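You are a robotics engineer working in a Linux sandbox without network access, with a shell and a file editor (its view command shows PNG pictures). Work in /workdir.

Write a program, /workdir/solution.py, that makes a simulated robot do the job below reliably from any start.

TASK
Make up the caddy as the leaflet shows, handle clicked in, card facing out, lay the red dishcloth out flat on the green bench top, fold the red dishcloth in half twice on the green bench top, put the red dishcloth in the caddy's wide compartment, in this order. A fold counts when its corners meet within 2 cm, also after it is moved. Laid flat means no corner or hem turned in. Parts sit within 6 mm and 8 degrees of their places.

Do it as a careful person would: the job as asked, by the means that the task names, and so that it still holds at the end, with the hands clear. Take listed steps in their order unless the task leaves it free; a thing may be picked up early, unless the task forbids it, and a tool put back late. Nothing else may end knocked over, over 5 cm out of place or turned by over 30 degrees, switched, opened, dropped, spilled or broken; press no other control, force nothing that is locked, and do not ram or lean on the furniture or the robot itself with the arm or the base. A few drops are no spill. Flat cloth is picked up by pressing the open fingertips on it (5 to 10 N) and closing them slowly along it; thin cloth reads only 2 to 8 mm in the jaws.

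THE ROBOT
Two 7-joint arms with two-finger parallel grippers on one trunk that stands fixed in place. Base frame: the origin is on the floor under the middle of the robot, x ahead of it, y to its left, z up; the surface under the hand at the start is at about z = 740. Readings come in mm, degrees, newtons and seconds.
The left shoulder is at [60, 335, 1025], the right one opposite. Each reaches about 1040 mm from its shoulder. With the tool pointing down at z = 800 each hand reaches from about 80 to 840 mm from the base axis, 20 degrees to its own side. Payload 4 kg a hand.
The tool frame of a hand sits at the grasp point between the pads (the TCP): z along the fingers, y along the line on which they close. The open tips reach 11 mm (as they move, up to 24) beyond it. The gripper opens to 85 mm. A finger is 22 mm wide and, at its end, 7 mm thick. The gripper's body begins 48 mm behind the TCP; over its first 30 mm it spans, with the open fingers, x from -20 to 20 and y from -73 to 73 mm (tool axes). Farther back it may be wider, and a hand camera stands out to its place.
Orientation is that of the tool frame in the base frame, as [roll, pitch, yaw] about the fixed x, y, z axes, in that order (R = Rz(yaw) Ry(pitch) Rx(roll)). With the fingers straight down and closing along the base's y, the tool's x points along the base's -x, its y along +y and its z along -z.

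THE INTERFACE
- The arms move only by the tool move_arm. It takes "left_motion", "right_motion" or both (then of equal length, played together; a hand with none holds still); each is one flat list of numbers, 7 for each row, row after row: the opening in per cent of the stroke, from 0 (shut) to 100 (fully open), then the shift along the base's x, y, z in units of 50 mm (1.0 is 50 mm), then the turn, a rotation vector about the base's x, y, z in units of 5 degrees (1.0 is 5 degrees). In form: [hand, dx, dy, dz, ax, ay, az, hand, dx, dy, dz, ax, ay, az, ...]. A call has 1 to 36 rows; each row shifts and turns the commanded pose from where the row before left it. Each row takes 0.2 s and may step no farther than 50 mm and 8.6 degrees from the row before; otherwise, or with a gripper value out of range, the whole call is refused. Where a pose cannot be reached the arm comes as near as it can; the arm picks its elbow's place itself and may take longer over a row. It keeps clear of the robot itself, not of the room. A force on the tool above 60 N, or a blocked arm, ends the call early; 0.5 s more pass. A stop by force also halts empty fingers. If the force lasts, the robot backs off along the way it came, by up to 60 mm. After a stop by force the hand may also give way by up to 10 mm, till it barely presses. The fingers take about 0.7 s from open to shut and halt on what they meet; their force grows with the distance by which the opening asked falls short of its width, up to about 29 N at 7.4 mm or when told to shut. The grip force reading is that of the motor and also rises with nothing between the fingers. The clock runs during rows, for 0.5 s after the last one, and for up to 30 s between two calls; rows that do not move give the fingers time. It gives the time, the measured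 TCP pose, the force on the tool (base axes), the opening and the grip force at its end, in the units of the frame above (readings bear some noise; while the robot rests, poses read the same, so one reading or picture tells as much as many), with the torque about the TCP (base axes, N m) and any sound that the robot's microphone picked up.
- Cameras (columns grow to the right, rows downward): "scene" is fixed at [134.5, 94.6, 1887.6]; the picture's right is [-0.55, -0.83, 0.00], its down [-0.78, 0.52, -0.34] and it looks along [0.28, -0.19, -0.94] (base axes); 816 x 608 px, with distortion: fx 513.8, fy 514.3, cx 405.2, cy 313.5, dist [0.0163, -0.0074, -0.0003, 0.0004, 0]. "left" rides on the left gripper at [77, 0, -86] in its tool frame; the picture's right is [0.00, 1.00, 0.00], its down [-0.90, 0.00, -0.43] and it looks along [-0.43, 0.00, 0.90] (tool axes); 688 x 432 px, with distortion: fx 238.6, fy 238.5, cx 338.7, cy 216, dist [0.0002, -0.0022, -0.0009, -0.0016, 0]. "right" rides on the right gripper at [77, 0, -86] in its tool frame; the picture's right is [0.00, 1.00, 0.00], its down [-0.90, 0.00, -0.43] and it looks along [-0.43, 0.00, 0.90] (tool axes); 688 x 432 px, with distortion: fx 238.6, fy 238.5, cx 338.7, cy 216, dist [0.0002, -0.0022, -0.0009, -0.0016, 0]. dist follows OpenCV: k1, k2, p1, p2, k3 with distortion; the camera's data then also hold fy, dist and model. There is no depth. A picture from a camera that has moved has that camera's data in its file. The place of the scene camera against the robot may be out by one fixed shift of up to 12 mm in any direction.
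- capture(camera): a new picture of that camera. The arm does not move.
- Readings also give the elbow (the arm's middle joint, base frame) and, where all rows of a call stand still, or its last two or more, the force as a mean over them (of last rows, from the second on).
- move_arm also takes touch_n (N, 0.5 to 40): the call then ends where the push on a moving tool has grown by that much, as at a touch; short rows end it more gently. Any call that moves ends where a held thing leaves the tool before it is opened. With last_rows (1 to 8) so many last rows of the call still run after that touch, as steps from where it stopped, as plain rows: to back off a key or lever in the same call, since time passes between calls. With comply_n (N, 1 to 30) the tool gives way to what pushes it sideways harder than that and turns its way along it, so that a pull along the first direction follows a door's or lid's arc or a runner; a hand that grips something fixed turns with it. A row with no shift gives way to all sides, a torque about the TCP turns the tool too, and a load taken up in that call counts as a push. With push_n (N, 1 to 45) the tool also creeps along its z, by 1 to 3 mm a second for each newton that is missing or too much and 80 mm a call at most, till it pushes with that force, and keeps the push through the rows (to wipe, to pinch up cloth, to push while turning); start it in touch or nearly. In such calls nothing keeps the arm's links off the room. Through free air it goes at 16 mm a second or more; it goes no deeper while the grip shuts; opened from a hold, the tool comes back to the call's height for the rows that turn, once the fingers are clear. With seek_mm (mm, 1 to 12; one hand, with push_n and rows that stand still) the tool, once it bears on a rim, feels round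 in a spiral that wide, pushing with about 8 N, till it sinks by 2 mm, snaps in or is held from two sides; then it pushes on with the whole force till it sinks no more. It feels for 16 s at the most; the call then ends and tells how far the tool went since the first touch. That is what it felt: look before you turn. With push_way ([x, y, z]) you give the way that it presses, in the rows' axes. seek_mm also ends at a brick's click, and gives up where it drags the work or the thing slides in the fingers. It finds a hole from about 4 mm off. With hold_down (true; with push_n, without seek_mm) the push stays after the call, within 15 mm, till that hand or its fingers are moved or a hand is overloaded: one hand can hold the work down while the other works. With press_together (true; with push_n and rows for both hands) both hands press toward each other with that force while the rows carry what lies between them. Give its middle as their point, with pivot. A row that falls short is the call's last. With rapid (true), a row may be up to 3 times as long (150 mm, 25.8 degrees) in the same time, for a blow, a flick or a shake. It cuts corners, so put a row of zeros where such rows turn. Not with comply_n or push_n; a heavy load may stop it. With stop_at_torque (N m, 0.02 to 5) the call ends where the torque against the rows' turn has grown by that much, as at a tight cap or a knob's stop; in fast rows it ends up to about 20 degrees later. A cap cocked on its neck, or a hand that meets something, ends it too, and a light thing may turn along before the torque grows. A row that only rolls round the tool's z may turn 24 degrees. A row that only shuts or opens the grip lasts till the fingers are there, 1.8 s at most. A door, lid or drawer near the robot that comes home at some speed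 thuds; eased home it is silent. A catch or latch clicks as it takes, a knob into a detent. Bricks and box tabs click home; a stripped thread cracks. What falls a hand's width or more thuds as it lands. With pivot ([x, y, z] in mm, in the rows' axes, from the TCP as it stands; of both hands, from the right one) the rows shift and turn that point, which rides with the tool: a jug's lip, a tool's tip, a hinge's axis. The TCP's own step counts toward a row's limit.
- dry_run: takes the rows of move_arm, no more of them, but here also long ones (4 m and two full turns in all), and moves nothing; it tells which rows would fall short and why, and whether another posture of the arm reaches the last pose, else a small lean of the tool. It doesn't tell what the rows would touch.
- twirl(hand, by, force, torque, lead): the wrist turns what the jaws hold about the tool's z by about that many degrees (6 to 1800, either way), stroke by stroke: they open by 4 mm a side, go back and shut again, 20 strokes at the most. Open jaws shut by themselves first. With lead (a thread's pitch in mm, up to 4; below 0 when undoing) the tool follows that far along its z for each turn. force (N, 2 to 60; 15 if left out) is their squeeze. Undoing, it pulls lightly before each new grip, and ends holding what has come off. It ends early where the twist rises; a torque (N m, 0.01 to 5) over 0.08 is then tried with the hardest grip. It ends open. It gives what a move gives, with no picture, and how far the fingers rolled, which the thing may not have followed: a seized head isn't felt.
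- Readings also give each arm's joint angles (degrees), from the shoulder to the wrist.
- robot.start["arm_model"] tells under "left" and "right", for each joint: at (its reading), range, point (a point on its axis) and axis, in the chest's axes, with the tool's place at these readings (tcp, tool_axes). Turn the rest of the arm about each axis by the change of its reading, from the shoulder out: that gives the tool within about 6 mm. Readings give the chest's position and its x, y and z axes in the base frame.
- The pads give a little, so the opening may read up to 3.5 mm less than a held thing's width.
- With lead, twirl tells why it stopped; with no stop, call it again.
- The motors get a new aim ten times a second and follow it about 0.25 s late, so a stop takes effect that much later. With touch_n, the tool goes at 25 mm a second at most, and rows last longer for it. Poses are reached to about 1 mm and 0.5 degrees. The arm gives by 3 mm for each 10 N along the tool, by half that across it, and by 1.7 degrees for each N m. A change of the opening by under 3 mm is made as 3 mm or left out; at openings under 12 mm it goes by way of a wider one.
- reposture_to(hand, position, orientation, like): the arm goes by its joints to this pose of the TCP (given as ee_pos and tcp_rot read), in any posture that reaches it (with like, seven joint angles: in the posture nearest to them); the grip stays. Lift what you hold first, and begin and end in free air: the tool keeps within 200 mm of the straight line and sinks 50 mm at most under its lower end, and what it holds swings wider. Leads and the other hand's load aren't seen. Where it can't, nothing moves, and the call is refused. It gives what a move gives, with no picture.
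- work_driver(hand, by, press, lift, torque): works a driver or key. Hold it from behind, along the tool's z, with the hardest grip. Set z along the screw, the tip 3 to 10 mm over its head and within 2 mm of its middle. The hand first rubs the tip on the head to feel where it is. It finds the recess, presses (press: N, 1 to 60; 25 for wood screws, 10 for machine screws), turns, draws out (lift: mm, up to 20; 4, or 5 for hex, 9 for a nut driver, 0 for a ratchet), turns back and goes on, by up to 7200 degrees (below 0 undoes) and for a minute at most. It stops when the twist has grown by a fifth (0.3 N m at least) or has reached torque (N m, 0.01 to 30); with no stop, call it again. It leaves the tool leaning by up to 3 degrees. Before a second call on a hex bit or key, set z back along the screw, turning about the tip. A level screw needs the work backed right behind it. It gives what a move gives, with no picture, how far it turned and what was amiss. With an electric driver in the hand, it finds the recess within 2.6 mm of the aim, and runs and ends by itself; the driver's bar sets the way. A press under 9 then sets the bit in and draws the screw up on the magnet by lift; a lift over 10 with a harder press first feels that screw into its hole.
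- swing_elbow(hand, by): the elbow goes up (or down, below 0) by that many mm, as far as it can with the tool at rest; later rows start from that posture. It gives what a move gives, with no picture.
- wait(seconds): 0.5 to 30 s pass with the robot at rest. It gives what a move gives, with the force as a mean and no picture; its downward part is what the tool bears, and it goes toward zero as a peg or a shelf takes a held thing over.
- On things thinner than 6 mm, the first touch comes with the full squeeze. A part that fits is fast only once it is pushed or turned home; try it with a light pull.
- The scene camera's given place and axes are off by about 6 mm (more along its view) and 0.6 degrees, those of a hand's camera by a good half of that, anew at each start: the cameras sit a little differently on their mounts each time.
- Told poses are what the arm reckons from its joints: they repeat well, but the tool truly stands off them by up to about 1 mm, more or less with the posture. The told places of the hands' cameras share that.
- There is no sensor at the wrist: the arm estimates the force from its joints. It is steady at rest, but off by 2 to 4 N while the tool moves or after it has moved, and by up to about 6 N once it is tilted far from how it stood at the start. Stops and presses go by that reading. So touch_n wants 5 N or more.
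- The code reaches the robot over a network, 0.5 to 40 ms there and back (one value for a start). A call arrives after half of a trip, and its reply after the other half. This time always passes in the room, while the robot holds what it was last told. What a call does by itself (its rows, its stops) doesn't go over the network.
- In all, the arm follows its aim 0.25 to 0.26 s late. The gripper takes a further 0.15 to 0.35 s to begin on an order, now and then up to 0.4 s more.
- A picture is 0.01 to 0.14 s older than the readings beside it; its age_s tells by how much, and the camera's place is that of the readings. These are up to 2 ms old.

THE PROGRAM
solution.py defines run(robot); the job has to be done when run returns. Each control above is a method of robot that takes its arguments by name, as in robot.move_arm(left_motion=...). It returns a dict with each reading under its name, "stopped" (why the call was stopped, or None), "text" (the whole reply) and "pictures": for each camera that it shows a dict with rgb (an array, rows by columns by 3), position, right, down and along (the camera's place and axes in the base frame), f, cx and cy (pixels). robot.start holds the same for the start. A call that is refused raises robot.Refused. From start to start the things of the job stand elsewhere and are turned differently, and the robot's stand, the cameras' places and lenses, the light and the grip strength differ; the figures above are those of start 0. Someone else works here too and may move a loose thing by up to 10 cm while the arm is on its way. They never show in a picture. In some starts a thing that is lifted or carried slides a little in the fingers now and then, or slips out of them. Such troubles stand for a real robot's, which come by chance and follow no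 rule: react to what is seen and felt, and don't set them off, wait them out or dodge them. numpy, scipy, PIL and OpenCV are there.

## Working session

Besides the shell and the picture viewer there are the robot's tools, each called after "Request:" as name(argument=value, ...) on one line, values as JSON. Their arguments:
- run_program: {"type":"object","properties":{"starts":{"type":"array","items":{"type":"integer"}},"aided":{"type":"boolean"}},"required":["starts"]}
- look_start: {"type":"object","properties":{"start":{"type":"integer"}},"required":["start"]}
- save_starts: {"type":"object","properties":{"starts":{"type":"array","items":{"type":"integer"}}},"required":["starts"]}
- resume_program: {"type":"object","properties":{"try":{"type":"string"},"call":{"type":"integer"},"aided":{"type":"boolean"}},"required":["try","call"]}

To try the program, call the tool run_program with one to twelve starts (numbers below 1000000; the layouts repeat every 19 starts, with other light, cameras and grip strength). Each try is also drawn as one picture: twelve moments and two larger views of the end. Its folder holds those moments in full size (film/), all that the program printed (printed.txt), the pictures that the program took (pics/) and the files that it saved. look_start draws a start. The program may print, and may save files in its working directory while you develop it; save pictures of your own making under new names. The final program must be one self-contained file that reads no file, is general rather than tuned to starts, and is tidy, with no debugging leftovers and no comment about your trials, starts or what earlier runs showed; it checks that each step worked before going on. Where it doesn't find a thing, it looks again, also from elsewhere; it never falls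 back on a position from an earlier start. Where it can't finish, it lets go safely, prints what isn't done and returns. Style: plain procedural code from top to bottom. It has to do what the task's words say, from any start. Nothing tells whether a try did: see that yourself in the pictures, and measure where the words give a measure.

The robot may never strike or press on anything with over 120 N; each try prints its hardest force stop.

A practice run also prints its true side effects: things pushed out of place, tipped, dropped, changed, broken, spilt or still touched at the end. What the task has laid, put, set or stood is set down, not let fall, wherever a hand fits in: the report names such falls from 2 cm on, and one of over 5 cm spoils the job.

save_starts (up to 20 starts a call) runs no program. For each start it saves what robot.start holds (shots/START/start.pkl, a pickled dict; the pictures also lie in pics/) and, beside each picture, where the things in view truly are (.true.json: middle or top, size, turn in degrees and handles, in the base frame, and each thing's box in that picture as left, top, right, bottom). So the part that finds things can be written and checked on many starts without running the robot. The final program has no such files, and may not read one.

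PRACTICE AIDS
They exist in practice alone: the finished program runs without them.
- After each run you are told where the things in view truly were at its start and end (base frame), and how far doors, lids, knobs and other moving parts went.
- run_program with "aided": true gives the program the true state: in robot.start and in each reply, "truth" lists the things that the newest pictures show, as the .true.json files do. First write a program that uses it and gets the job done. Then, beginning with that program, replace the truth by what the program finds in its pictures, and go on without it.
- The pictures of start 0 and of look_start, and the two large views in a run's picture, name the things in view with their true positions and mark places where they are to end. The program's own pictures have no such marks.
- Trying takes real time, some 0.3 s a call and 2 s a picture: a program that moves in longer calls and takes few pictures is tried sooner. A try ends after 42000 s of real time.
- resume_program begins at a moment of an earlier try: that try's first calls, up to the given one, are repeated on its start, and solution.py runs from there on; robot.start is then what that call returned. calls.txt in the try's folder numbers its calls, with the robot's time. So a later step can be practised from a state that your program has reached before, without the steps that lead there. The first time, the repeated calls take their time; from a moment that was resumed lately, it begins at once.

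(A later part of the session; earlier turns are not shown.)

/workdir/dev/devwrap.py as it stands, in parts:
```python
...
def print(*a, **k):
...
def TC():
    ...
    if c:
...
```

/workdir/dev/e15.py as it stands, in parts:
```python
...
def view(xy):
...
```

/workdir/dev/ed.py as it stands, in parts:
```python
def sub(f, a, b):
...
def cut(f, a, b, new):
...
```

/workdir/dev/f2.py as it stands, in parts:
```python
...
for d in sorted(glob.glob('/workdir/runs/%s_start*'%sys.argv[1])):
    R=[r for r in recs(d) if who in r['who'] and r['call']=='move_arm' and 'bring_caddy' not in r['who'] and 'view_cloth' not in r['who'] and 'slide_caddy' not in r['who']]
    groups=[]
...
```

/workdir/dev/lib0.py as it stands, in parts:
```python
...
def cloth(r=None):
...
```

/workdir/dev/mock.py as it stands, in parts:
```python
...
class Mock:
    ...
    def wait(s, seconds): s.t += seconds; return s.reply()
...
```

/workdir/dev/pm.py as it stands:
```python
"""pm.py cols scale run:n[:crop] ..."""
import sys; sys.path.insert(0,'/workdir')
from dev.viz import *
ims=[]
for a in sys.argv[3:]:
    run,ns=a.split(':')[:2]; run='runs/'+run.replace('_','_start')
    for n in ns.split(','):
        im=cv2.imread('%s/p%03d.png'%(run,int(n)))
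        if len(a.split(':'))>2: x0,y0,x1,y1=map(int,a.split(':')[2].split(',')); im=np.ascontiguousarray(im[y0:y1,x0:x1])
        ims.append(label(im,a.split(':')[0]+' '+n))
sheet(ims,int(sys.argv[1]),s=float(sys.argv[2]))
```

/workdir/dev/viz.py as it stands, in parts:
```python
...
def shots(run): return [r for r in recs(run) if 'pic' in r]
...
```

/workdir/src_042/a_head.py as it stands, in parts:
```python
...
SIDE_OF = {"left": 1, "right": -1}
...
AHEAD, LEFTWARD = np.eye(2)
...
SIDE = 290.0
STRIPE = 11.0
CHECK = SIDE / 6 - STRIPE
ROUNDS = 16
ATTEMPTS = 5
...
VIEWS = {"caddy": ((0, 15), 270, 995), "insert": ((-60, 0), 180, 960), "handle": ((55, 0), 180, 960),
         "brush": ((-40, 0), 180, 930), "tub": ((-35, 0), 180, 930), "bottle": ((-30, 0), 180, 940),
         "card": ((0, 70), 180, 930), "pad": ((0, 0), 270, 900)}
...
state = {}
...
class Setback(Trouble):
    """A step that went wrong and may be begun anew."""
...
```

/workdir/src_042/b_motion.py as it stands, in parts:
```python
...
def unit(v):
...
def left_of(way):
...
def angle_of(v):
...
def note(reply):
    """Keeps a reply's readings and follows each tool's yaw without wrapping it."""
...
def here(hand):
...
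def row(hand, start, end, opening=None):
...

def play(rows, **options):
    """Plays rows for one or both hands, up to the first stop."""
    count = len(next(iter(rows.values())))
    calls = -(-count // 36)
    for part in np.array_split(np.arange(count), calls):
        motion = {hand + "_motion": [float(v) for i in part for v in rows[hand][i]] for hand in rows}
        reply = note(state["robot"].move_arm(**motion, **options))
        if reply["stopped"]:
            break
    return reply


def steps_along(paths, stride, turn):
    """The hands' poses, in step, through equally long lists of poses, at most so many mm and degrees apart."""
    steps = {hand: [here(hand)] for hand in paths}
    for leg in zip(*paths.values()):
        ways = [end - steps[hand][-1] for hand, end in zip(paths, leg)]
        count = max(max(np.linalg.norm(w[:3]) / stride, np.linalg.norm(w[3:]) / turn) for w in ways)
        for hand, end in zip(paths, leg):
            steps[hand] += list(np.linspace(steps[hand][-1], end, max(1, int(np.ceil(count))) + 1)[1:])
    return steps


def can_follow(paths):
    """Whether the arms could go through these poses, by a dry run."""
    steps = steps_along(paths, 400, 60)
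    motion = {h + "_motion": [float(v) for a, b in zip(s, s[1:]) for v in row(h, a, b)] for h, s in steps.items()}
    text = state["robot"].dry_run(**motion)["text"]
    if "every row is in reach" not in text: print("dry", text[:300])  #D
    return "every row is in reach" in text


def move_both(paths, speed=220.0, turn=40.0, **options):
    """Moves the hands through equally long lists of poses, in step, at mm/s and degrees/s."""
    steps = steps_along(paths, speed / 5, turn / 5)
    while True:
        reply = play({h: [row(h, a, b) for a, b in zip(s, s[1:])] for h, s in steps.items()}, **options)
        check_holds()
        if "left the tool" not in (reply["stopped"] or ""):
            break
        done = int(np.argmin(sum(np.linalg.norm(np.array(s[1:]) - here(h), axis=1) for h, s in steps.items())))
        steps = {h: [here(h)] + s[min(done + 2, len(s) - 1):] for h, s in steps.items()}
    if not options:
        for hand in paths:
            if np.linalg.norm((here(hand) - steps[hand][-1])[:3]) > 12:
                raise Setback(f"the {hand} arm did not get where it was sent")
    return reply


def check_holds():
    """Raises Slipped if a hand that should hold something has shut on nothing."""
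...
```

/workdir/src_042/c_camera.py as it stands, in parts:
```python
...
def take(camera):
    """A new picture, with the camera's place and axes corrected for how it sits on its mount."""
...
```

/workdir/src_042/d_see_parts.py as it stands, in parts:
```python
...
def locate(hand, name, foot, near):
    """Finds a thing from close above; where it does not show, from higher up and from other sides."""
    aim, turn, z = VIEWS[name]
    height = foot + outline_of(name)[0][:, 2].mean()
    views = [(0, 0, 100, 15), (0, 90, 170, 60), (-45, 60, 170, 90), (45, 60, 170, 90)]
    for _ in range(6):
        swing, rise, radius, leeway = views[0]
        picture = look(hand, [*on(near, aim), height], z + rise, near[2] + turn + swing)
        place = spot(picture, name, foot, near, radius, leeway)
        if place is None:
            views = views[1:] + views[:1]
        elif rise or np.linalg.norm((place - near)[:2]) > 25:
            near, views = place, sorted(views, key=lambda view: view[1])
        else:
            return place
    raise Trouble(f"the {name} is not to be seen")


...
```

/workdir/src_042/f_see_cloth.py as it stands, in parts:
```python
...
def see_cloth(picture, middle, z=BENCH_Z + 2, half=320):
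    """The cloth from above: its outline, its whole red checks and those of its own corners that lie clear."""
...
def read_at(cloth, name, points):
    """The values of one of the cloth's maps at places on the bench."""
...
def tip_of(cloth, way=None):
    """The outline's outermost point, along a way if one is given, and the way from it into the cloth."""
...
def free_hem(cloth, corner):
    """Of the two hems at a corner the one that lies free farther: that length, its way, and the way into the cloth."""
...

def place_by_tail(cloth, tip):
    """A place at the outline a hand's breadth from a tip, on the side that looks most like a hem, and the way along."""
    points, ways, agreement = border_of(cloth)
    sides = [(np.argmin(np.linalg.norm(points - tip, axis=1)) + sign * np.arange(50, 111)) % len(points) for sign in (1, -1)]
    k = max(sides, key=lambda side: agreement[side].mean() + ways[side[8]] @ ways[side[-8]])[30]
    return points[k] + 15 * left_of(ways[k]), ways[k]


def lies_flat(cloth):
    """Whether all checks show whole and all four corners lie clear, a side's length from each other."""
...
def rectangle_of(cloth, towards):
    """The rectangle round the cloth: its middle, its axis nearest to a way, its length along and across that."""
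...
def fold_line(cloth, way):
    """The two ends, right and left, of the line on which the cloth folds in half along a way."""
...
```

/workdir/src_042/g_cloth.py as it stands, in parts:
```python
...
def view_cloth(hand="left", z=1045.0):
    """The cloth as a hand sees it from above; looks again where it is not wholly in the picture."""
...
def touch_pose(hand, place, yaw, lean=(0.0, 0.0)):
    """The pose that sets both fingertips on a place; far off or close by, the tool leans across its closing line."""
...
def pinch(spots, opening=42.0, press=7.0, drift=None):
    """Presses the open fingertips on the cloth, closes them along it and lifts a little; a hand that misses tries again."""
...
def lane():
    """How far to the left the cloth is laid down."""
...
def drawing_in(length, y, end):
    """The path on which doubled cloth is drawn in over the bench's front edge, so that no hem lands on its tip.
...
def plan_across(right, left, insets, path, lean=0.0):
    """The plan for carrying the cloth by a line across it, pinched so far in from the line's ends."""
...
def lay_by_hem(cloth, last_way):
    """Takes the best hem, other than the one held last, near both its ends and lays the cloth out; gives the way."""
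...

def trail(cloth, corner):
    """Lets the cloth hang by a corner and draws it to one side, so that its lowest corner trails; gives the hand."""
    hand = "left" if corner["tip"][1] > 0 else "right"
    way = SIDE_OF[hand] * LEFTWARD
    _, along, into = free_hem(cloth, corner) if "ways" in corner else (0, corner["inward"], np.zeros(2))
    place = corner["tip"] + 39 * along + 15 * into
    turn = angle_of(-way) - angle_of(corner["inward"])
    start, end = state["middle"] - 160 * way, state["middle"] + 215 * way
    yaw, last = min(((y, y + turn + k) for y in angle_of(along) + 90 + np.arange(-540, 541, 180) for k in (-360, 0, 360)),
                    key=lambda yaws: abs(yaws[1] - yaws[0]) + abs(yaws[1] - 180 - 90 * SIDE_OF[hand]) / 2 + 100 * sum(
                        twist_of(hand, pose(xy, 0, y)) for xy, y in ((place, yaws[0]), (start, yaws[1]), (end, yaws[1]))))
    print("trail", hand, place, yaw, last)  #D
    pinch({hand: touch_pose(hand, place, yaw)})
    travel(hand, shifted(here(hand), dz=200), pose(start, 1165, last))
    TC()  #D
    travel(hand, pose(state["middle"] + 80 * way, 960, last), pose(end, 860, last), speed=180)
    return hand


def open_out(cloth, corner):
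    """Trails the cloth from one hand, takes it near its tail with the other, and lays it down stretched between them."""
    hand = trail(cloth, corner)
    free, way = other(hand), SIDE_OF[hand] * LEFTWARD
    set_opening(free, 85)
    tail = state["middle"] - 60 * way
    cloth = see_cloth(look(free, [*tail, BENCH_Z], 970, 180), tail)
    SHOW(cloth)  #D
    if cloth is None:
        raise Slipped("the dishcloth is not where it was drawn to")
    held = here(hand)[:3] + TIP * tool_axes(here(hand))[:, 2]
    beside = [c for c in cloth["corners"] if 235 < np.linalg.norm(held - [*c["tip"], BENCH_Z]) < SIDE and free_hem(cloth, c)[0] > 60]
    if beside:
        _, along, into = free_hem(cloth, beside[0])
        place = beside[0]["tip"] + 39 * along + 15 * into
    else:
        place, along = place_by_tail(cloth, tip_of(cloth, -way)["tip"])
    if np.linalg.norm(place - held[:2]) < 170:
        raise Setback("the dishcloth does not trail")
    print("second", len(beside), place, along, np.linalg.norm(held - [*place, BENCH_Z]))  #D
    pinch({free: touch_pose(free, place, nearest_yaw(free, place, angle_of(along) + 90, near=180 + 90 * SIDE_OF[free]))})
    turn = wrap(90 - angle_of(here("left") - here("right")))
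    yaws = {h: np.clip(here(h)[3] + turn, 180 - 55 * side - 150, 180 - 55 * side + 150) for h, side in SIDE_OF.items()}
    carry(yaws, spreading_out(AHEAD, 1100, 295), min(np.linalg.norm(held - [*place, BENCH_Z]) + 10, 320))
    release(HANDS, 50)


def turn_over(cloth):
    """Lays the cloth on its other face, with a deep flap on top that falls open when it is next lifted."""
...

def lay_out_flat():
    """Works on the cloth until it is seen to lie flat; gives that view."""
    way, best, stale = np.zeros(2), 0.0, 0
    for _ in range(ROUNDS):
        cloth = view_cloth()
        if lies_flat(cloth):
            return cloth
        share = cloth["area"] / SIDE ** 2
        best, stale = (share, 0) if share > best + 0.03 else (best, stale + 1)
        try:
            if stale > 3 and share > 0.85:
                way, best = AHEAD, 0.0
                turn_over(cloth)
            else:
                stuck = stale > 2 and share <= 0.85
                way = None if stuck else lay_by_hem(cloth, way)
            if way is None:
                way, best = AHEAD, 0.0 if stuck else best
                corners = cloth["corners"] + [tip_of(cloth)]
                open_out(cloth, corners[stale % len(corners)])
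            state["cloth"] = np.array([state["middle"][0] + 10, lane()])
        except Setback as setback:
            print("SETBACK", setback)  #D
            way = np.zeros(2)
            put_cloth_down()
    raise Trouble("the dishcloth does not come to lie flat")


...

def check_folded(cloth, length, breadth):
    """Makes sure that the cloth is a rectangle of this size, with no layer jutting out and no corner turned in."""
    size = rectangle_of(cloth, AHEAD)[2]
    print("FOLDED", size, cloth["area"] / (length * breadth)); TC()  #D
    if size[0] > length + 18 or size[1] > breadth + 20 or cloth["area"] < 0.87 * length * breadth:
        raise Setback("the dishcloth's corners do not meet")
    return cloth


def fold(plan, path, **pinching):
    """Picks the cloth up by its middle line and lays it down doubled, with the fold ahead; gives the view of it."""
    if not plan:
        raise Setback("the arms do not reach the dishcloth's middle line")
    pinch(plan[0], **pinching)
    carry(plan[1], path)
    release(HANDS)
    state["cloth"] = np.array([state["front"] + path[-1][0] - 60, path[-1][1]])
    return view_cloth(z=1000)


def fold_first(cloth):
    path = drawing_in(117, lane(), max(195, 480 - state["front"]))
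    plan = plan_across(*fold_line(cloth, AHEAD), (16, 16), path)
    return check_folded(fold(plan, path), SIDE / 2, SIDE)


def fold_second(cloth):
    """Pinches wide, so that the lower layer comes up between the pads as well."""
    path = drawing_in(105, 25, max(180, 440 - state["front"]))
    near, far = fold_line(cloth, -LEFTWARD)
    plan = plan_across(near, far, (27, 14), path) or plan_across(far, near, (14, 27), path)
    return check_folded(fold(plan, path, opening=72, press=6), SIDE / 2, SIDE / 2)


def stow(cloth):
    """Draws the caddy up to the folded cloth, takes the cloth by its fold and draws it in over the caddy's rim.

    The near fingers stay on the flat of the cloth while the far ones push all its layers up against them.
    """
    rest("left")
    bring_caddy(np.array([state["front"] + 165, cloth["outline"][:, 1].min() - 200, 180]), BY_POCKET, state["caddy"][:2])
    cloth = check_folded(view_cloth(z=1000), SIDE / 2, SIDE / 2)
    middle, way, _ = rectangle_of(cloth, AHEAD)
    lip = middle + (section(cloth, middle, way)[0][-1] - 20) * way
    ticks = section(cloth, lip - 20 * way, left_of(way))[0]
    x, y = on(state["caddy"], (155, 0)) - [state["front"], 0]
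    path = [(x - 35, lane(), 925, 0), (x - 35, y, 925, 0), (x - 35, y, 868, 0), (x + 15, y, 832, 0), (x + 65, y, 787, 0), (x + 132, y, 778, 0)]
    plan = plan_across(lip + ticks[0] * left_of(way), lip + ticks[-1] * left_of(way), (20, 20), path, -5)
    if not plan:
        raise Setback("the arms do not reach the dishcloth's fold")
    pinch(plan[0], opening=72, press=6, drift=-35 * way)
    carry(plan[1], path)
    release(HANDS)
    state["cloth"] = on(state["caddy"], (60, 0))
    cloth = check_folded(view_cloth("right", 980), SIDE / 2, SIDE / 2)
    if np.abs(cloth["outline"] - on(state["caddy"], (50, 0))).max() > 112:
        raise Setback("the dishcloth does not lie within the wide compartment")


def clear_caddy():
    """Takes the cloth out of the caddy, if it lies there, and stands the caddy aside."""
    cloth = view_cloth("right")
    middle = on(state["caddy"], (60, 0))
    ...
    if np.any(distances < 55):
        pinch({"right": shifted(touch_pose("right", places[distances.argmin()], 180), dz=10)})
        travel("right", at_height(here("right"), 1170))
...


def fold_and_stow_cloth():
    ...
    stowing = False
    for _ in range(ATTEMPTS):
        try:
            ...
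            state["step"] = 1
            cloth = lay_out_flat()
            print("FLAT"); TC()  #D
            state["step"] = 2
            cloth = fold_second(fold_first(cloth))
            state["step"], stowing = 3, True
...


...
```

View /workdir/pics/a.png

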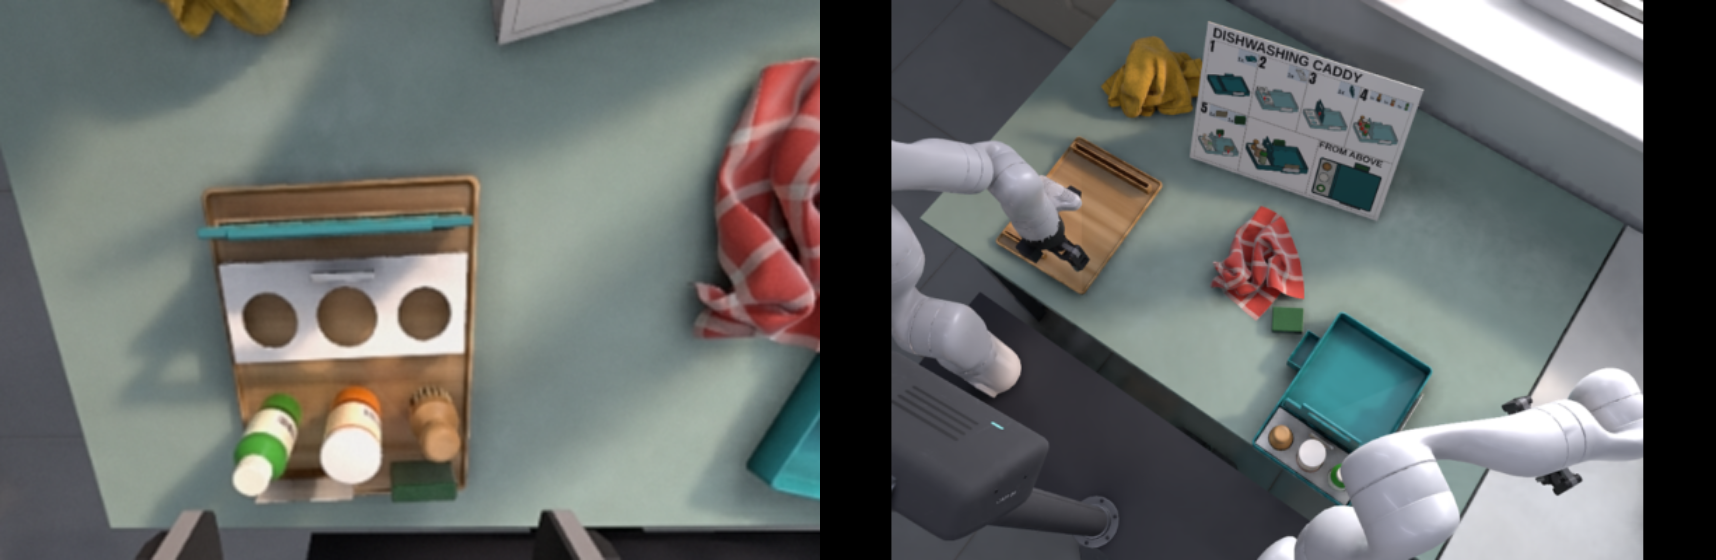

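```bash
cd /workdir; grep -H -B4 -A9 "unmoved 0 26" runs/042_start*/log.txt | cut -c1-160 | cut -d- -f2- | head -20; sed -n '/STATE/,/H260/p' runs/042_start33/log.txt | head -16 | cut -c1-170; python dev/pm.py 2 1 042_38:137:100,0,600,300 042_38:120:100,0,600,300
```

```text
[78 142.5] ===== brush
[80 145.8] spot insert [ 379.5 -109.7  -89.6] 1.00 [ 1.5 -0.7  0.4]
[82 148.6] spot brush [ 331.1  197.6 -101.9] 1.00 [  1.1  -0.4 -11.9]
[85 155.2] grip brush 31.2 [-0.1 -0.4  1.2  0.3  0.3  0.1]
runs/042_start39/log.txt:[89 159.9] unmoved 0 26
[91 163.3] spot caddy [ 380.1 -218.4  -90. ] 1.00 [ 0.8  0.6 -0. ]
[93 166.8] spot insert [ 379.1 -110.   -89.7] 1.00 [ 1.1 -1.   0.3]
[96 173.9] seat brush [ 0.4  0.3  4.9  0.  -0.   0.1] [0.2 0.1 0.6] (array([-117. ,   63.8,   -8. ]), 0, [744.0, 832.0])
[99 177.8] home brush lean 0 (array([-117. ,   64.8,   -8. ]), 0, [744.0, 832.0])
[99 177.8] ===== tub
[101 179.4] spot insert [ 379.7 -109.9  -89.6] 0.89 [1.7 0.1 0.4]
[103 182.5] spot tub [330.5 269.4 -89.4] 1.00 [ 0.5 -0.6  0.6]
[106 189.3] grip tub 46.8 [-0.3 -0.3  1.1  0.   0.1  0. ]
[110 195.5] unmoved 28 28
[193 361.4] STATE {'front': np.int64(225), 'middle': array([405. ,  -1.8]), 'tray edge': np.float64(268.22916968513425), 'caddy': array([ 390.8, -406.7,   -0.4]), 'mount'
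[193 361.4] PARTS {'insert': (array([-109. ,    0.2,    0. ]), 0, [744.0, 794.0]), 'handle': (array([-58. ,   1.2,  -1. ]), 0, [744.0, 874.0]), 'brush': (array([-115. ,  
[196 369.6]    see: area 0.35 whole ['1:2/f7'] open 0.32
[196 369.6] flat? [] 6 18.489875429846656
[196 369.6]       cloth 427,140,1 391,-12,3 462,-37,13 557,110,1 d [156, 75, 175, 133, 180, 206] open 0.32
[196 369.6] trail right [410.2  22.4] 171.83591076997322 226.172715121069
[201 381.3] pinch [('right', array([411.2,  24.8, 767.1, 171.9,   0.3,   0.2]), 1.6)]
[201 381.3]       cloth 422,124,1 396,-30,2 469,-44,12 554,112,1 d [156, 75, 177, 132, 174, 212] open 0.31
[202 382.2]    lifted [1.2]
[206 389.7] pinch [('right', array([411. ,  25.5, 767.7, 172. ,   0.4,   0.5]), 1.6)]
[206 389.7]       cloth 417,121,11 398,-44,2 473,-50,14 552,113,1 d [166, 76, 181, 135, 179, 219] open 0.32
[207 391.1]    lifted [0.0]
[211 398.9] pinch [('right', array([411.5,  24.2, 768.7, 171.9,   0.3,   0.2]), 0.0)]
[211 398.9]       cloth 413,108,1 408,-66,2 481,-60,16 548,110,1 d [174, 74, 183, 135, 181, 224] open 0.33
[212 399.8]    lifted [0.0]
[212 399.8] SETBACK the fingers get no hold of the dishcloth
```

View /workdir/pics/a.png

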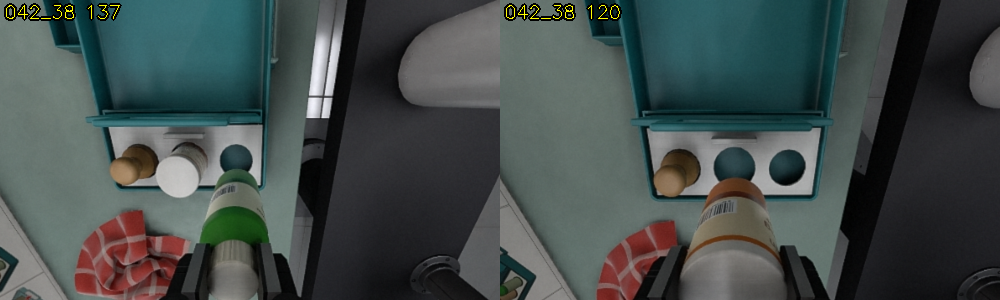

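```bash
cd /workdir; cat dev/viz.py | head -60; cat dev/v1.py | head -30
```

```text
import cv2, numpy as np, pickle, glob
def load(f): return pickle.load(open(f,'rb'))['pic']
def bgr(p): return np.ascontiguousarray(p['rgb'][:,:,::-1])
def sheet(ims, cols, out='pics/a.png', s=1.0):
    ims=[cv2.resize(i,None,fx=s,fy=s,interpolation=cv2.INTER_AREA if s<1 else cv2.INTER_CUBIC) if s!=1 else i for i in ims]
    H=max(i.shape[0] for i in ims); W=max(i.shape[1] for i in ims)
    rows=(len(ims)+cols-1)//cols
    o=np.zeros((rows*H,cols*W,3),np.uint8)
    for k,i in enumerate(ims): o[k//cols*H:k//cols*H+i.shape[0],k%cols*W:k%cols*W+i.shape[1]]=i
    cv2.imwrite(out,o)
def project(p, P):
    d = np.asarray(P, float) - p['position']
    z = d @ p['along']; x = d @ p['right'] / z; y = d @ p['down'] / z
    k1, k2, p1, p2, k3 = p['dist']; r2 = x*x + y*y; g = 1 + k1*r2 + k2*r2*r2
    return np.stack([p['cx'] + p['f']*(x*g + 2*p1*x*y + p2*(r2 + 2*x*x)), p['cy'] + p['fy']*(y*g + p1*(r2 + 2*y*y) + 2*p2*x*y)], -1)
def ortho(p, c, half, z=741, res=1.0, yaw=0):
    """x up, y left"""
    t = np.arange(half, -half, -res); X, Y = np.meshgrid(t, t, indexing='ij')
    a = np.radians(yaw); X, Y = X*np.cos(a) - Y*np.sin(a), X*np.sin(a) + Y*np.cos(a)
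    uv = project(p, np.stack([X + c[0], Y + c[1], np.full_like(X, z)], -1)).astype(np.float32)
    return cv2.remap(bgr(p), uv[..., 0], uv[..., 1], cv2.INTER_CUBIC)
def recs(run):
    o = []
    with open(run + '/rec.pkl', 'rb') as f:
        while True:
            try: r = pickle.load(f)
            except EOFError: break
            if 'pic' in r: r['file'] = run + '/p%03d.png' % r['n']
            o.append(r)
    return o
def pic(r):
    p = dict(r['pic']); p['rgb'] = np.ascontiguousarray(cv2.imread(r['file'])[:, :, ::-1]); p['position']=np.array(p['position'],float); p['free rows']=245; p['axes']=np.stack([p[k] for k in ('right','down','along')],1); return p
def shots(run): return [r for r in recs(run) if 'pic' in r]
def tr(r, name): return next((t for t in r.get('truth', []) if t['name'] == name), None)
def label(im, s): cv2.putText(im, s, (4, 18), 0, .6, (0, 0, 0), 3); cv2.putText(im, s, (4, 18), 0, .6, (0, 255, 255), 1); return im
def lib():
    g = {}; exec(''.join(open(f).read() for f in sorted(glob.glob('/workdir/src/*.py'))), g)
    import types; m = types.ModuleType('m'); m.__dict__.update(g); return m
def planar(p, O, A, B, ra, rb, res=0.25, grid=10):
    """image on the plane O + a A + b B; a to the right, b up"""
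    a = np.arange(ra[0], ra[1], res); b = np.arange(rb[1], rb[0], -res); X, Y = np.meshgrid(a, b)
    uv = project(p, np.asarray(O) + X[..., None]*np.asarray(A) + Y[..., None]*np.asarray(B)).astype(np.float32)
    im = cv2.remap(bgr(p), uv[..., 0], uv[..., 1], cv2.INTER_CUBIC)
    if grid:
        for v in range(int(np.ceil(ra[0]/grid))*grid, int(ra[1]), grid):
            x = int((v-ra[0])/res); cv2.line(im, (x, 0), (x, 6), (0, 0, 255), 1)
            if v % (2*grid) == 0: cv2.putText(im, str(v), (x-10, 18), 0, .38, (0, 0, 255), 1)
            for w in range(int(np.ceil(rb[0]/grid))*grid, int(rb[1]), grid):
                y = int((rb[1]-w)/res); im[min(y, im.shape[0]-1), min(x, im.shape[1]-1)] = (0, 0, 255); 
                cv2.circle(im, (x, y), 1, (0, 0, 255), -1) if v % (2*grid) == 0 and w % (2*grid) == 0 else None
        for w in range(int(np.ceil(rb[0]/grid))*grid, int(rb[1]), grid):
            y = int((rb[1]-w)/res); cv2.line(im, (0, y), (6, y), (0, 0, 255), 1)
            if w % (2*grid) == 0: cv2.putText(im, str(w), (8, y+4), 0, .38, (0, 0, 255), 1)
    return im
def axes2(yaw):
    a = np.radians(yaw); return np.array([np.cos(a), np.sin(a), 0]), np.array([-np.sin(a), np.cos(a), 0])
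import sys,time; sys.path.insert(0,'/workdir')
from dev.viz import *
L=lib(); np.set_printoptions(precision=1,suppress=True)
def draw(p,cl,oc,m,name,half=230,res=1.5):
    im=ortho(p,[*m[:2],0],half,res=res); U=lambda q:(int((m[1]+half-q[1])/res),int((m[0]+half-q[0])/res))
    if cl:
        cv2.polylines(im,[np.array([U(q) for q in cl['outline']])],True,(0,255,255),1)
        for q in cl['checks']: cv2.polylines(im,[np.array([U(v) for v in q])],True,(255,255,255),1)
        for k in cl['corners']: cv2.circle(im,U(k['tip']),6,(0,255,0),2); cv2.putText(im,'%.0f'%k['flaw'],U(k['tip']+[8,-8]),0,.5,(0,0,0),2)
    for q in oc: cv2.circle(im,U(q),2,(255,0,0),-1)
    return label(im,name)
if __name__=='__main__':
    ims=[]; good=[]; bad=[]; sizes={}
    for run in sorted(glob.glob('runs/*')):
        if not glob.glob(run+'/rec.pkl'): continue
        for r in shots(run):
            c=tr(r,'red dishcloth')
            if not c or r['kw']['camera']=='scene': continue
            p=pic(r); oc=np.array(c['own_corners']); t=time.time(); cl=L.see_cloth(p,c['centre']); t=time.time()-t
            if not cl: continue
            sizes.setdefault(run.split('start')[1],[]).extend(np.linalg.norm(q-np.roll(q,1,0),axis=1).mean() for q in cl['checks'])
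            for k in cl['corners']:
                d=np.linalg.norm(oc[:,:2]-k['tip'],axis=1); (good if d.min()<15 else bad).append((k['flaw'],d.min(),run[5:],r['n']))
            if c['lies_open']<.7 or 1: ims.append(draw(p,cl,oc,c['centre'],'%s %d'%(run[5:],r['n'])))
    print(len(ims),t); print('good',np.sort([g[0] for g in good])); print('err',np.percentile([g[1] for g in good],[50,90])); print('bad',[(round(b[0],1),round(b[1]),b[2],b[3]) for b in sorted(bad)])
    print({k:round(np.median(v),1) for k,v in sizes.items() if v})
    a,b=int(sys.argv[1]),int(sys.argv[2]); sheet(ims[a:b],6)
```

```bash
cd /workdir; cat >> src/f_see_cloth.py <<'E'


def jut_at(cloth, side):
    """How far the lower layers reach out beyond the top one at a near corner, going by the top one's first stripes."""
    middle, way, _ = rectangle_of(cloth, AHEAD)
    ways = np.array([way, -side * left_of(way)])
    offsets = (cloth["outline"] - middle) @ ways.T
    corner = middle + offsets[(offsets < 0).all(1)].min(0) @ ways
    ticks = np.arange(85)[:, None]
    patch = read_at(cloth, "redness", corner + ticks[:, None] * ways[0] + ticks * ways[1])
    juts = []
    for lines in (patch[:, 15:65], patch[15:65].T):
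        redness = gaussian_filter(np.median(lines, 1), 3)
        stripe = 36 + redness[36:].argmin()
        pale_hem = stripe > 50 and redness[stripe - 47] < (redness[stripe] + redness[stripe - 24]) / 2
        juts.append(max(0, stripe - CHECK - STRIPE / 2 - pale_hem * STRIPE))
    print("juts", side, juts)  #D
    return np.hypot(*juts)
E
cat > dev/v7.py <<'E'
"""jut measure against truth: v7.py runglob..."""
import sys; sys.path.insert(0,'/workdir')
from dev.viz import *
L=lib(); np.set_printoptions(precision=0,suppress=True)
out=[]; J=[]
L.jut_at.__globals__['print']=lambda *a: J.append(a[2])
for g in sys.argv[1:]:
  for run in sorted(glob.glob('runs/'+g)):
    last=None
    for r in shots(run):
        c=tr(r,'red dishcloth')
        if not c or r['kw']['camera']=='scene' or 'view_cloth' not in r['who'] or 'lay_out_flat' in r['who']: continue
        oc=np.array(c['own_corners']); sp=max(np.linalg.norm(a-b) for a in oc for b in oc)
        if sp>70 or (last is not None and np.abs(last-oc).max()<2): continue
        last=oc; cl=L.see_cloth(pic(r),c['centre']); J.clear(); j=[L.jut_at(cl,s) for s in (-1,1)]; size=L.rectangle_of(cl,L.AHEAD)[2]
        out.append((r['kw']['camera'][0],sp,'%s %s:%d spread %d  jut %.0f %s other %s size %s'%(r['kw']['camera'][0],run[5:].replace('start',''),r['n'],sp,j[0],np.array(J[0]),np.array(J[1]),size)))
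for o in sorted(out): print(o[2])
E
python dev/v7.py '037*' '038*' '039*' '04*'
```

```text
l 039_10:49 spread 8  jut 8 [7. 3.] other [5. 7.] size [151. 155.]
l 040_10:2 spread 8  jut 7 [6. 3.] other [5. 7.] size [150. 156.]
l 041_10:2 spread 8  jut 8 [7. 3.] other [5. 6.] size [150. 155.]
l 042_35:279 spread 9  jut 7 [5. 4.] other [5. 5.] size [154. 157.]
l 042_42:261 spread 9  jut 8 [5. 6.] other [6. 4.] size [155. 157.]
l 042_38:298 spread 11  jut 9 [7. 6.] other [6. 6.] size [159. 160.]
l 042_37:269 spread 11  jut 8 [7. 4.] other [5. 3.] size [152. 153.]
l 042_31:309 spread 12  jut 2 [0. 2.] other [6. 6.] size [159. 156.]
l 041_10:18 spread 12  jut 13 [13.  1.] other [7. 6.] size [146. 156.]
l 037_10:49 spread 14  jut 5 [5. 1.] other [4. 5.] size [154. 154.]
l 042_40:303 spread 14  jut 14 [13.  3.] other [0. 6.] size [158. 155.]
l 041_10:34 spread 15  jut 14 [14.  1.] other [7. 0.] size [144. 157.]
l 042_34:268 spread 16  jut 13 [13.  2.] other [10.  0.] size [161. 158.]
l 041_10:50 spread 18  jut 15 [15.  0.] other [7. 0.] size [145. 158.]
l 042_33:466 spread 19  jut 12 [11.  3.] other [3. 0.] size [159. 161.]
l 042_41:276 spread 20  jut 11 [5. 9.] other [4. 3.] size [154. 159.]
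l 038_29:335 spread 20  jut 7 [5. 4.] other [5. 5.] size [155. 156.]
l 042_36:284 spread 20  jut 15 [15.  2.] other [8. 0.] size [163. 159.]
l 042_33:337 spread 25  jut 18 [17.  4.] other [0. 5.] size [168. 156.]
l 038_21:413 spread 31  jut 12 [10.  7.] other [0. 7.] size [162. 161.]
l 040_10:18 spread 33  jut 25 [25.  1.] other [0 0] size [155. 155.]
l 042_39:299 spread 33  jut 19 [17.  8.] other [2. 5.] size [163. 160.]
r 042_42:293 spread 5  jut 6 [5. 3.] other [4. 4.] size [143. 154.]
r 042_35:311 spread 7  jut 8 [7. 4.] other [1. 2.] size [144. 156.]
r 042_38:330 spread 13  jut 11 [10.  5.] other [10.  0.] size [160. 163.]
r 037_10:81 spread 14  jut 6 [5. 3.] other [5. 1.] size [154. 162.]
r 042_37:301 spread 15  jut 15 [14.  3.] other [11.  5.] size [146. 154.]
r 042_31:341 spread 15  jut 12 [12.  0.] other [7. 0.] size [146. 154.]
r 042_40:335 spread 16  jut 13 [13.  0.] other [0. 6.] size [145. 157.]
r 042_33:498 spread 17  jut 16 [15.  4.] other [21.  4.] size [156. 155.]
r 042_34:300 spread 17  jut 15 [15.  3.] other [16.  2.] size [154. 152.]
r 042_41:308 spread 18  jut 8 [8. 1.] other [7. 5.] size [147. 153.]
r 039_10:81 spread 21  jut 17 [17.  2.] other [0. 7.] size [155. 156.]
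r 038_29:367 spread 23  jut 13 [ 7. 11.] other [6. 3.] size [155. 161.]
r 042_39:331 spread 38  jut 31 [31.  0.] other [7. 0.] size [161. 161.]
```

```bash
cd /workdir; python - <<'E'
import sys; sys.path.insert(0,'dev')
from ed import *
# motion
cut(B,'def steps_along(','def can_follow','''def steps_along(paths, stride, turn):
    """The hands' poses, in step, through equally long lists of poses, at most so many mm and degrees apart."""
    steps = {hand: [here(hand)] for hand in paths}
    for leg in zip(*paths.values()):
        ways = [end - steps[hand][-1] for hand, end in zip(paths, leg)]
        count = max(max(np.linalg.norm(w[:3]) / stride, np.linalg.norm(w[3:]) / turn) for w in ways)
        for hand, end in zip(paths, leg):
            steps[hand] += list(np.linspace(steps[hand][-1], end, max(1, int(np.ceil(count))) + 1)[1:])
    return steps


''')
cut(B,'''    steps = steps_along(paths, speed / 5, turn / 5)
    while True:''','    if not options:','''    while True:
        steps = steps_along(paths, speed / 5, turn / 5)
        reply = play({h: [row(h, a, b) for a, b in zip(s, s[1:])] for h, s in steps.items()}, **options)
        interrupted = "left the tool" in (reply["stopped"] or "")
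        if interrupted:
            note(state["robot"].wait(seconds=0.7))
        check_holds()
        if not interrupted:
            break
        done = int(np.argmin(sum(np.linalg.norm(np.array(s[1:]) - here(h), axis=1) for h, s in steps.items())))
        paths = {h: s[min(done + 2, len(s) - 1):] for h, s in steps.items()}
''')
sub(B,'''    rows''' if False else '''def play(rows, **options):
    """Plays rows for one or both hands, up to the first stop."""
''','''def play(rows, **options):
    """Plays rows for one or both hands, up to the first stop."""
''')
# looks with a part in hand
sub(D,'''    aim, turn, z = VIEWS[name]
''','''    aim, turn, z = VIEWS[name]
    z = max(z, here(hand)[2]) if hand in state["holds"] else z
''')
sub(D,'''    """Finds a thing from close above; where it does not show, from higher up and from other sides."""''',
'''    """Finds a thing from above, with a held part kept high; where it does not show, from higher up and other sides."""''')
# jut
cut(F,'def jut_at(','    ticks = np.arange(85)','''def jut_of(cloth):
    """How far the lower layers reach out beyond the top one at the near right corner, going by the top one's stripes."""
    middle, way, _ = rectangle_of(cloth, AHEAD)
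    ways = np.array([way, left_of(way)])
    offsets = (cloth["outline"] - middle) @ ways.T
    corner = middle + offsets[(offsets < 0).all(1)].min(0) @ ways
''')
sub(F,'print("juts", side, juts)','print("juts", juts)')
sub(F,'''def place_by_tail(''','''def place_by_corner(cloth, corner):
    """A place to pinch near a corner, and the way along which the fingers close there."""
    _, along, into = free_hem(cloth, corner) if "ways" in corner else (0, corner["inward"], np.zeros(2))
    return corner["tip"] + 39 * along + 15 * into, along


def place_on_top(cloth):
    """A place on the flat top of folded cloth, towards its near right corner, and the way of the weave there."""
    quad = min(cloth["checks"], key=np.sum)
    inward = cloth["middle"] - quad.mean(0)
    along = max((unit(side) for side in quad - np.roll(quad, 1, 0)), key=lambda way: way @ (inward + 30 * AHEAD))
    return quad.mean(0) + 22 * along, along


def place_by_tail(''')
# trail
cut(G,'def trail(','    start, end = state["middle"] - 160','''def trail(cloth, place, along, opening):
    """Lets the cloth hang by a place and draws it to one side, so that its lowest corner trails; gives the hand."""
    hand = "left" if place[1] > 0 else "right"
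    way = SIDE_OF[hand] * LEFTWARD
    turn = angle_of(-way) - angle_of(tip_of(cloth, place - cloth["middle"])["inward"])
''')
sub(G,"pinch({hand: touch_pose(hand, place, yaw)})","pinch({hand: touch_pose(hand, place, yaw)}, opening)")
sub(G,"def open_out(cloth, corner):","def open_out(cloth, place, along, opening=42.0):")
sub(G,"hand = trail(cloth, corner)","hand = trail(cloth, place, along, opening)")
sub(G,'''        _, along, into = free_hem(cloth, beside[0])
        place = beside[0]["tip"] + 39 * along + 15 * into
''','''        place, along = place_by_corner(cloth, beside[0])
''')
cut(G,'def lay_out_flat(','        except Setback as setback:','''def lay_out_flat(folded):
    """Works on the cloth until it is seen to lie flat; gives that view. A narrow pinch takes one layer of several."""
    way, best, stale = np.zeros(2), 0.0, 0
    for count in range(ROUNDS):
        cloth = view_cloth()
        if lies_flat(cloth):
            return cloth
        share = cloth["area"] / SIDE ** 2
        best, stale = (share, 0) if share > best + 0.03 else (best, stale + 1)
        try:
            if (folded or count) and share < 0.31 and cloth["checks"] and stale % 3 < 2:
                print("unfold")  #D
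                way = AHEAD
                open_out(cloth, *place_on_top(cloth), opening=34)
            elif stale > 3 and share > 0.85:
                way, best = AHEAD, 0.0
                turn_over(cloth)
            else:
                stuck = stale > 2 and share <= 0.85
                way = None if stuck else lay_by_hem(cloth, way)
                if way is None:
                    way, best = AHEAD, 0.0 if stuck else best
                    corners = cloth["corners"] + [tip_of(cloth)]
                    open_out(cloth, *place_by_corner(cloth, corners[stale % len(corners)]))
            state["cloth"] = np.array([state["middle"][0] + 10, lane()])
''')
cut(G,'def check_folded(','def fold(plan','''def check_folded(cloth, breadth, leeway):
    """Makes sure that the cloth is a rectangle of half its length and this breadth, with no layer jutting out."""
    size = rectangle_of(cloth, AHEAD)[2]
    print("FOLDED", size, "%.2f" % (cloth["area"] / (SIDE / 2 * breadth)), "jut %.1f" % jut_of(cloth)); TC()  #D
    if max(jut_of(cloth), size[0] - SIDE / 2 - 3, size[1] - breadth - 7) > leeway or cloth["area"] < 0.43 * SIDE * breadth:
        raise Setback("the dishcloth's corners do not meet")
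    return cloth


''')
sub(G,"    return check_folded(fold(plan, path), SIDE / 2, SIDE)","    return check_folded(fold(plan, path, opening=52), SIDE, 18)")
cut(G,'def fold_second(','def stow(','''def fold_second(cloth, leeway):
    """Pinches wide, so that the lower layer comes up between the pads as well."""
    path = drawing_in(102, 25, max(180, 440 - state["front"]))
    plan = plan_across(*fold_line(cloth, -LEFTWARD), (27, 14), path)
    return check_folded(fold(plan, path, opening=80, press=6), SIDE / 2, leeway)


''')
sub(G,"cloth = check_folded(view_cloth(z=1000), SIDE / 2, SIDE / 2)","cloth = check_folded(view_cloth(z=1000), SIDE / 2, 22)")
sub(G,'cloth = check_folded(view_cloth("right", 980), SIDE / 2, SIDE / 2)','cloth = check_folded(view_cloth("right", 980), SIDE / 2, 18)')
sub(G,"distances.argmin()], 180), dz=10)})","distances.argmin()], 180), dz=10)}, 36)")
sub(G,"    for _ in range(ATTEMPTS):","    for attempt in range(ATTEMPTS):")
sub(G,"cloth = lay_out_flat()","cloth = lay_out_flat(folded=attempt > 0)")
sub(G,"cloth = fold_second(fold_first(cloth))","cloth = fold_second(fold_first(cloth), 12.5 + 1.5 * attempt)")
sub(G,'''    pinch(plan[0], **pinching)
''','''    pinch(plan[0], **pinching)
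    take("right")  #D
''')
E
sed -n '/^def trail/,/^def open_out/p' src/g_cloth.py; grep -n "wait" dev/mock.py; cat dev/e28m.py
```

```text
def trail(cloth, place, along, opening):
    """Lets the cloth hang by a place and draws it to one side, so that its lowest corner trails; gives the hand."""
    hand = "left" if place[1] > 0 else "right"
    way = SIDE_OF[hand] * LEFTWARD
    turn = angle_of(-way) - angle_of(tip_of(cloth, place - cloth["middle"])["inward"])
    start, end = state["middle"] - 160 * way, state["middle"] + 215 * way
    yaw, last = min(((y, y + turn + k) for y in angle_of(along) + 90 + np.arange(-540, 541, 180) for k in (-360, 0, 360)),
                    key=lambda yaws: abs(yaws[1] - yaws[0]) + abs(yaws[1] - 180 - 90 * SIDE_OF[hand]) / 2 + 100 * sum(
                        twist_of(hand, pose(xy, 0, y)) for xy, y in ((place, yaws[0]), (start, yaws[1]), (end, yaws[1]))))
    print("trail", hand, place, yaw, last)  #D
    pinch({hand: touch_pose(hand, place, yaw)}, opening)
    travel(hand, shifted(here(hand), dz=200), pose(start, 1165, last))
    TC()  #D
    travel(hand, pose(state["middle"] + 80 * way, 960, last), pose(end, 860, last), speed=180)
    return hand


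def open_out(cloth, place, along, opening=42.0):
45:    def wait(s, seconds): s.t += seconds; return s.reply()
import sys; sys.path.insert(0, '/workdir')
import dev.viz as V
def saved(run, n):
    r = next(r for r in V.shots('/workdir/runs/' + run) if r['n'] == n)
    return see_cloth(V.pic(r), np.array(V.tr(r, 'red dishcloth')['centre'][:2]))
def dev_main(robot):
    global view_cloth, check_folded, bring_caddy
    restore(robot); state["front"] = 225
    for h in HANDS: ready_arm(h)
    flat, quarter = saved('026_start12', 95), saved('036_start6', 17)
    view_cloth = lambda *a, **k: quarter
    check_folded = lambda c, *a: c
    def bring_caddy(goal, *a): state["caddy"] = goal
    print(lies_flat(flat))
    lay_by_hem(flat, AHEAD); lay_by_hem(flat, -AHEAD); turn_over(flat); fold_first(flat); fold_second(quarter)
    try: stow(quarter)
    except Setback as e: print(e)
    state["holds"]["left"] = 0.5; put_cloth_down()
    open_out(flat, flat["corners"][0])
```

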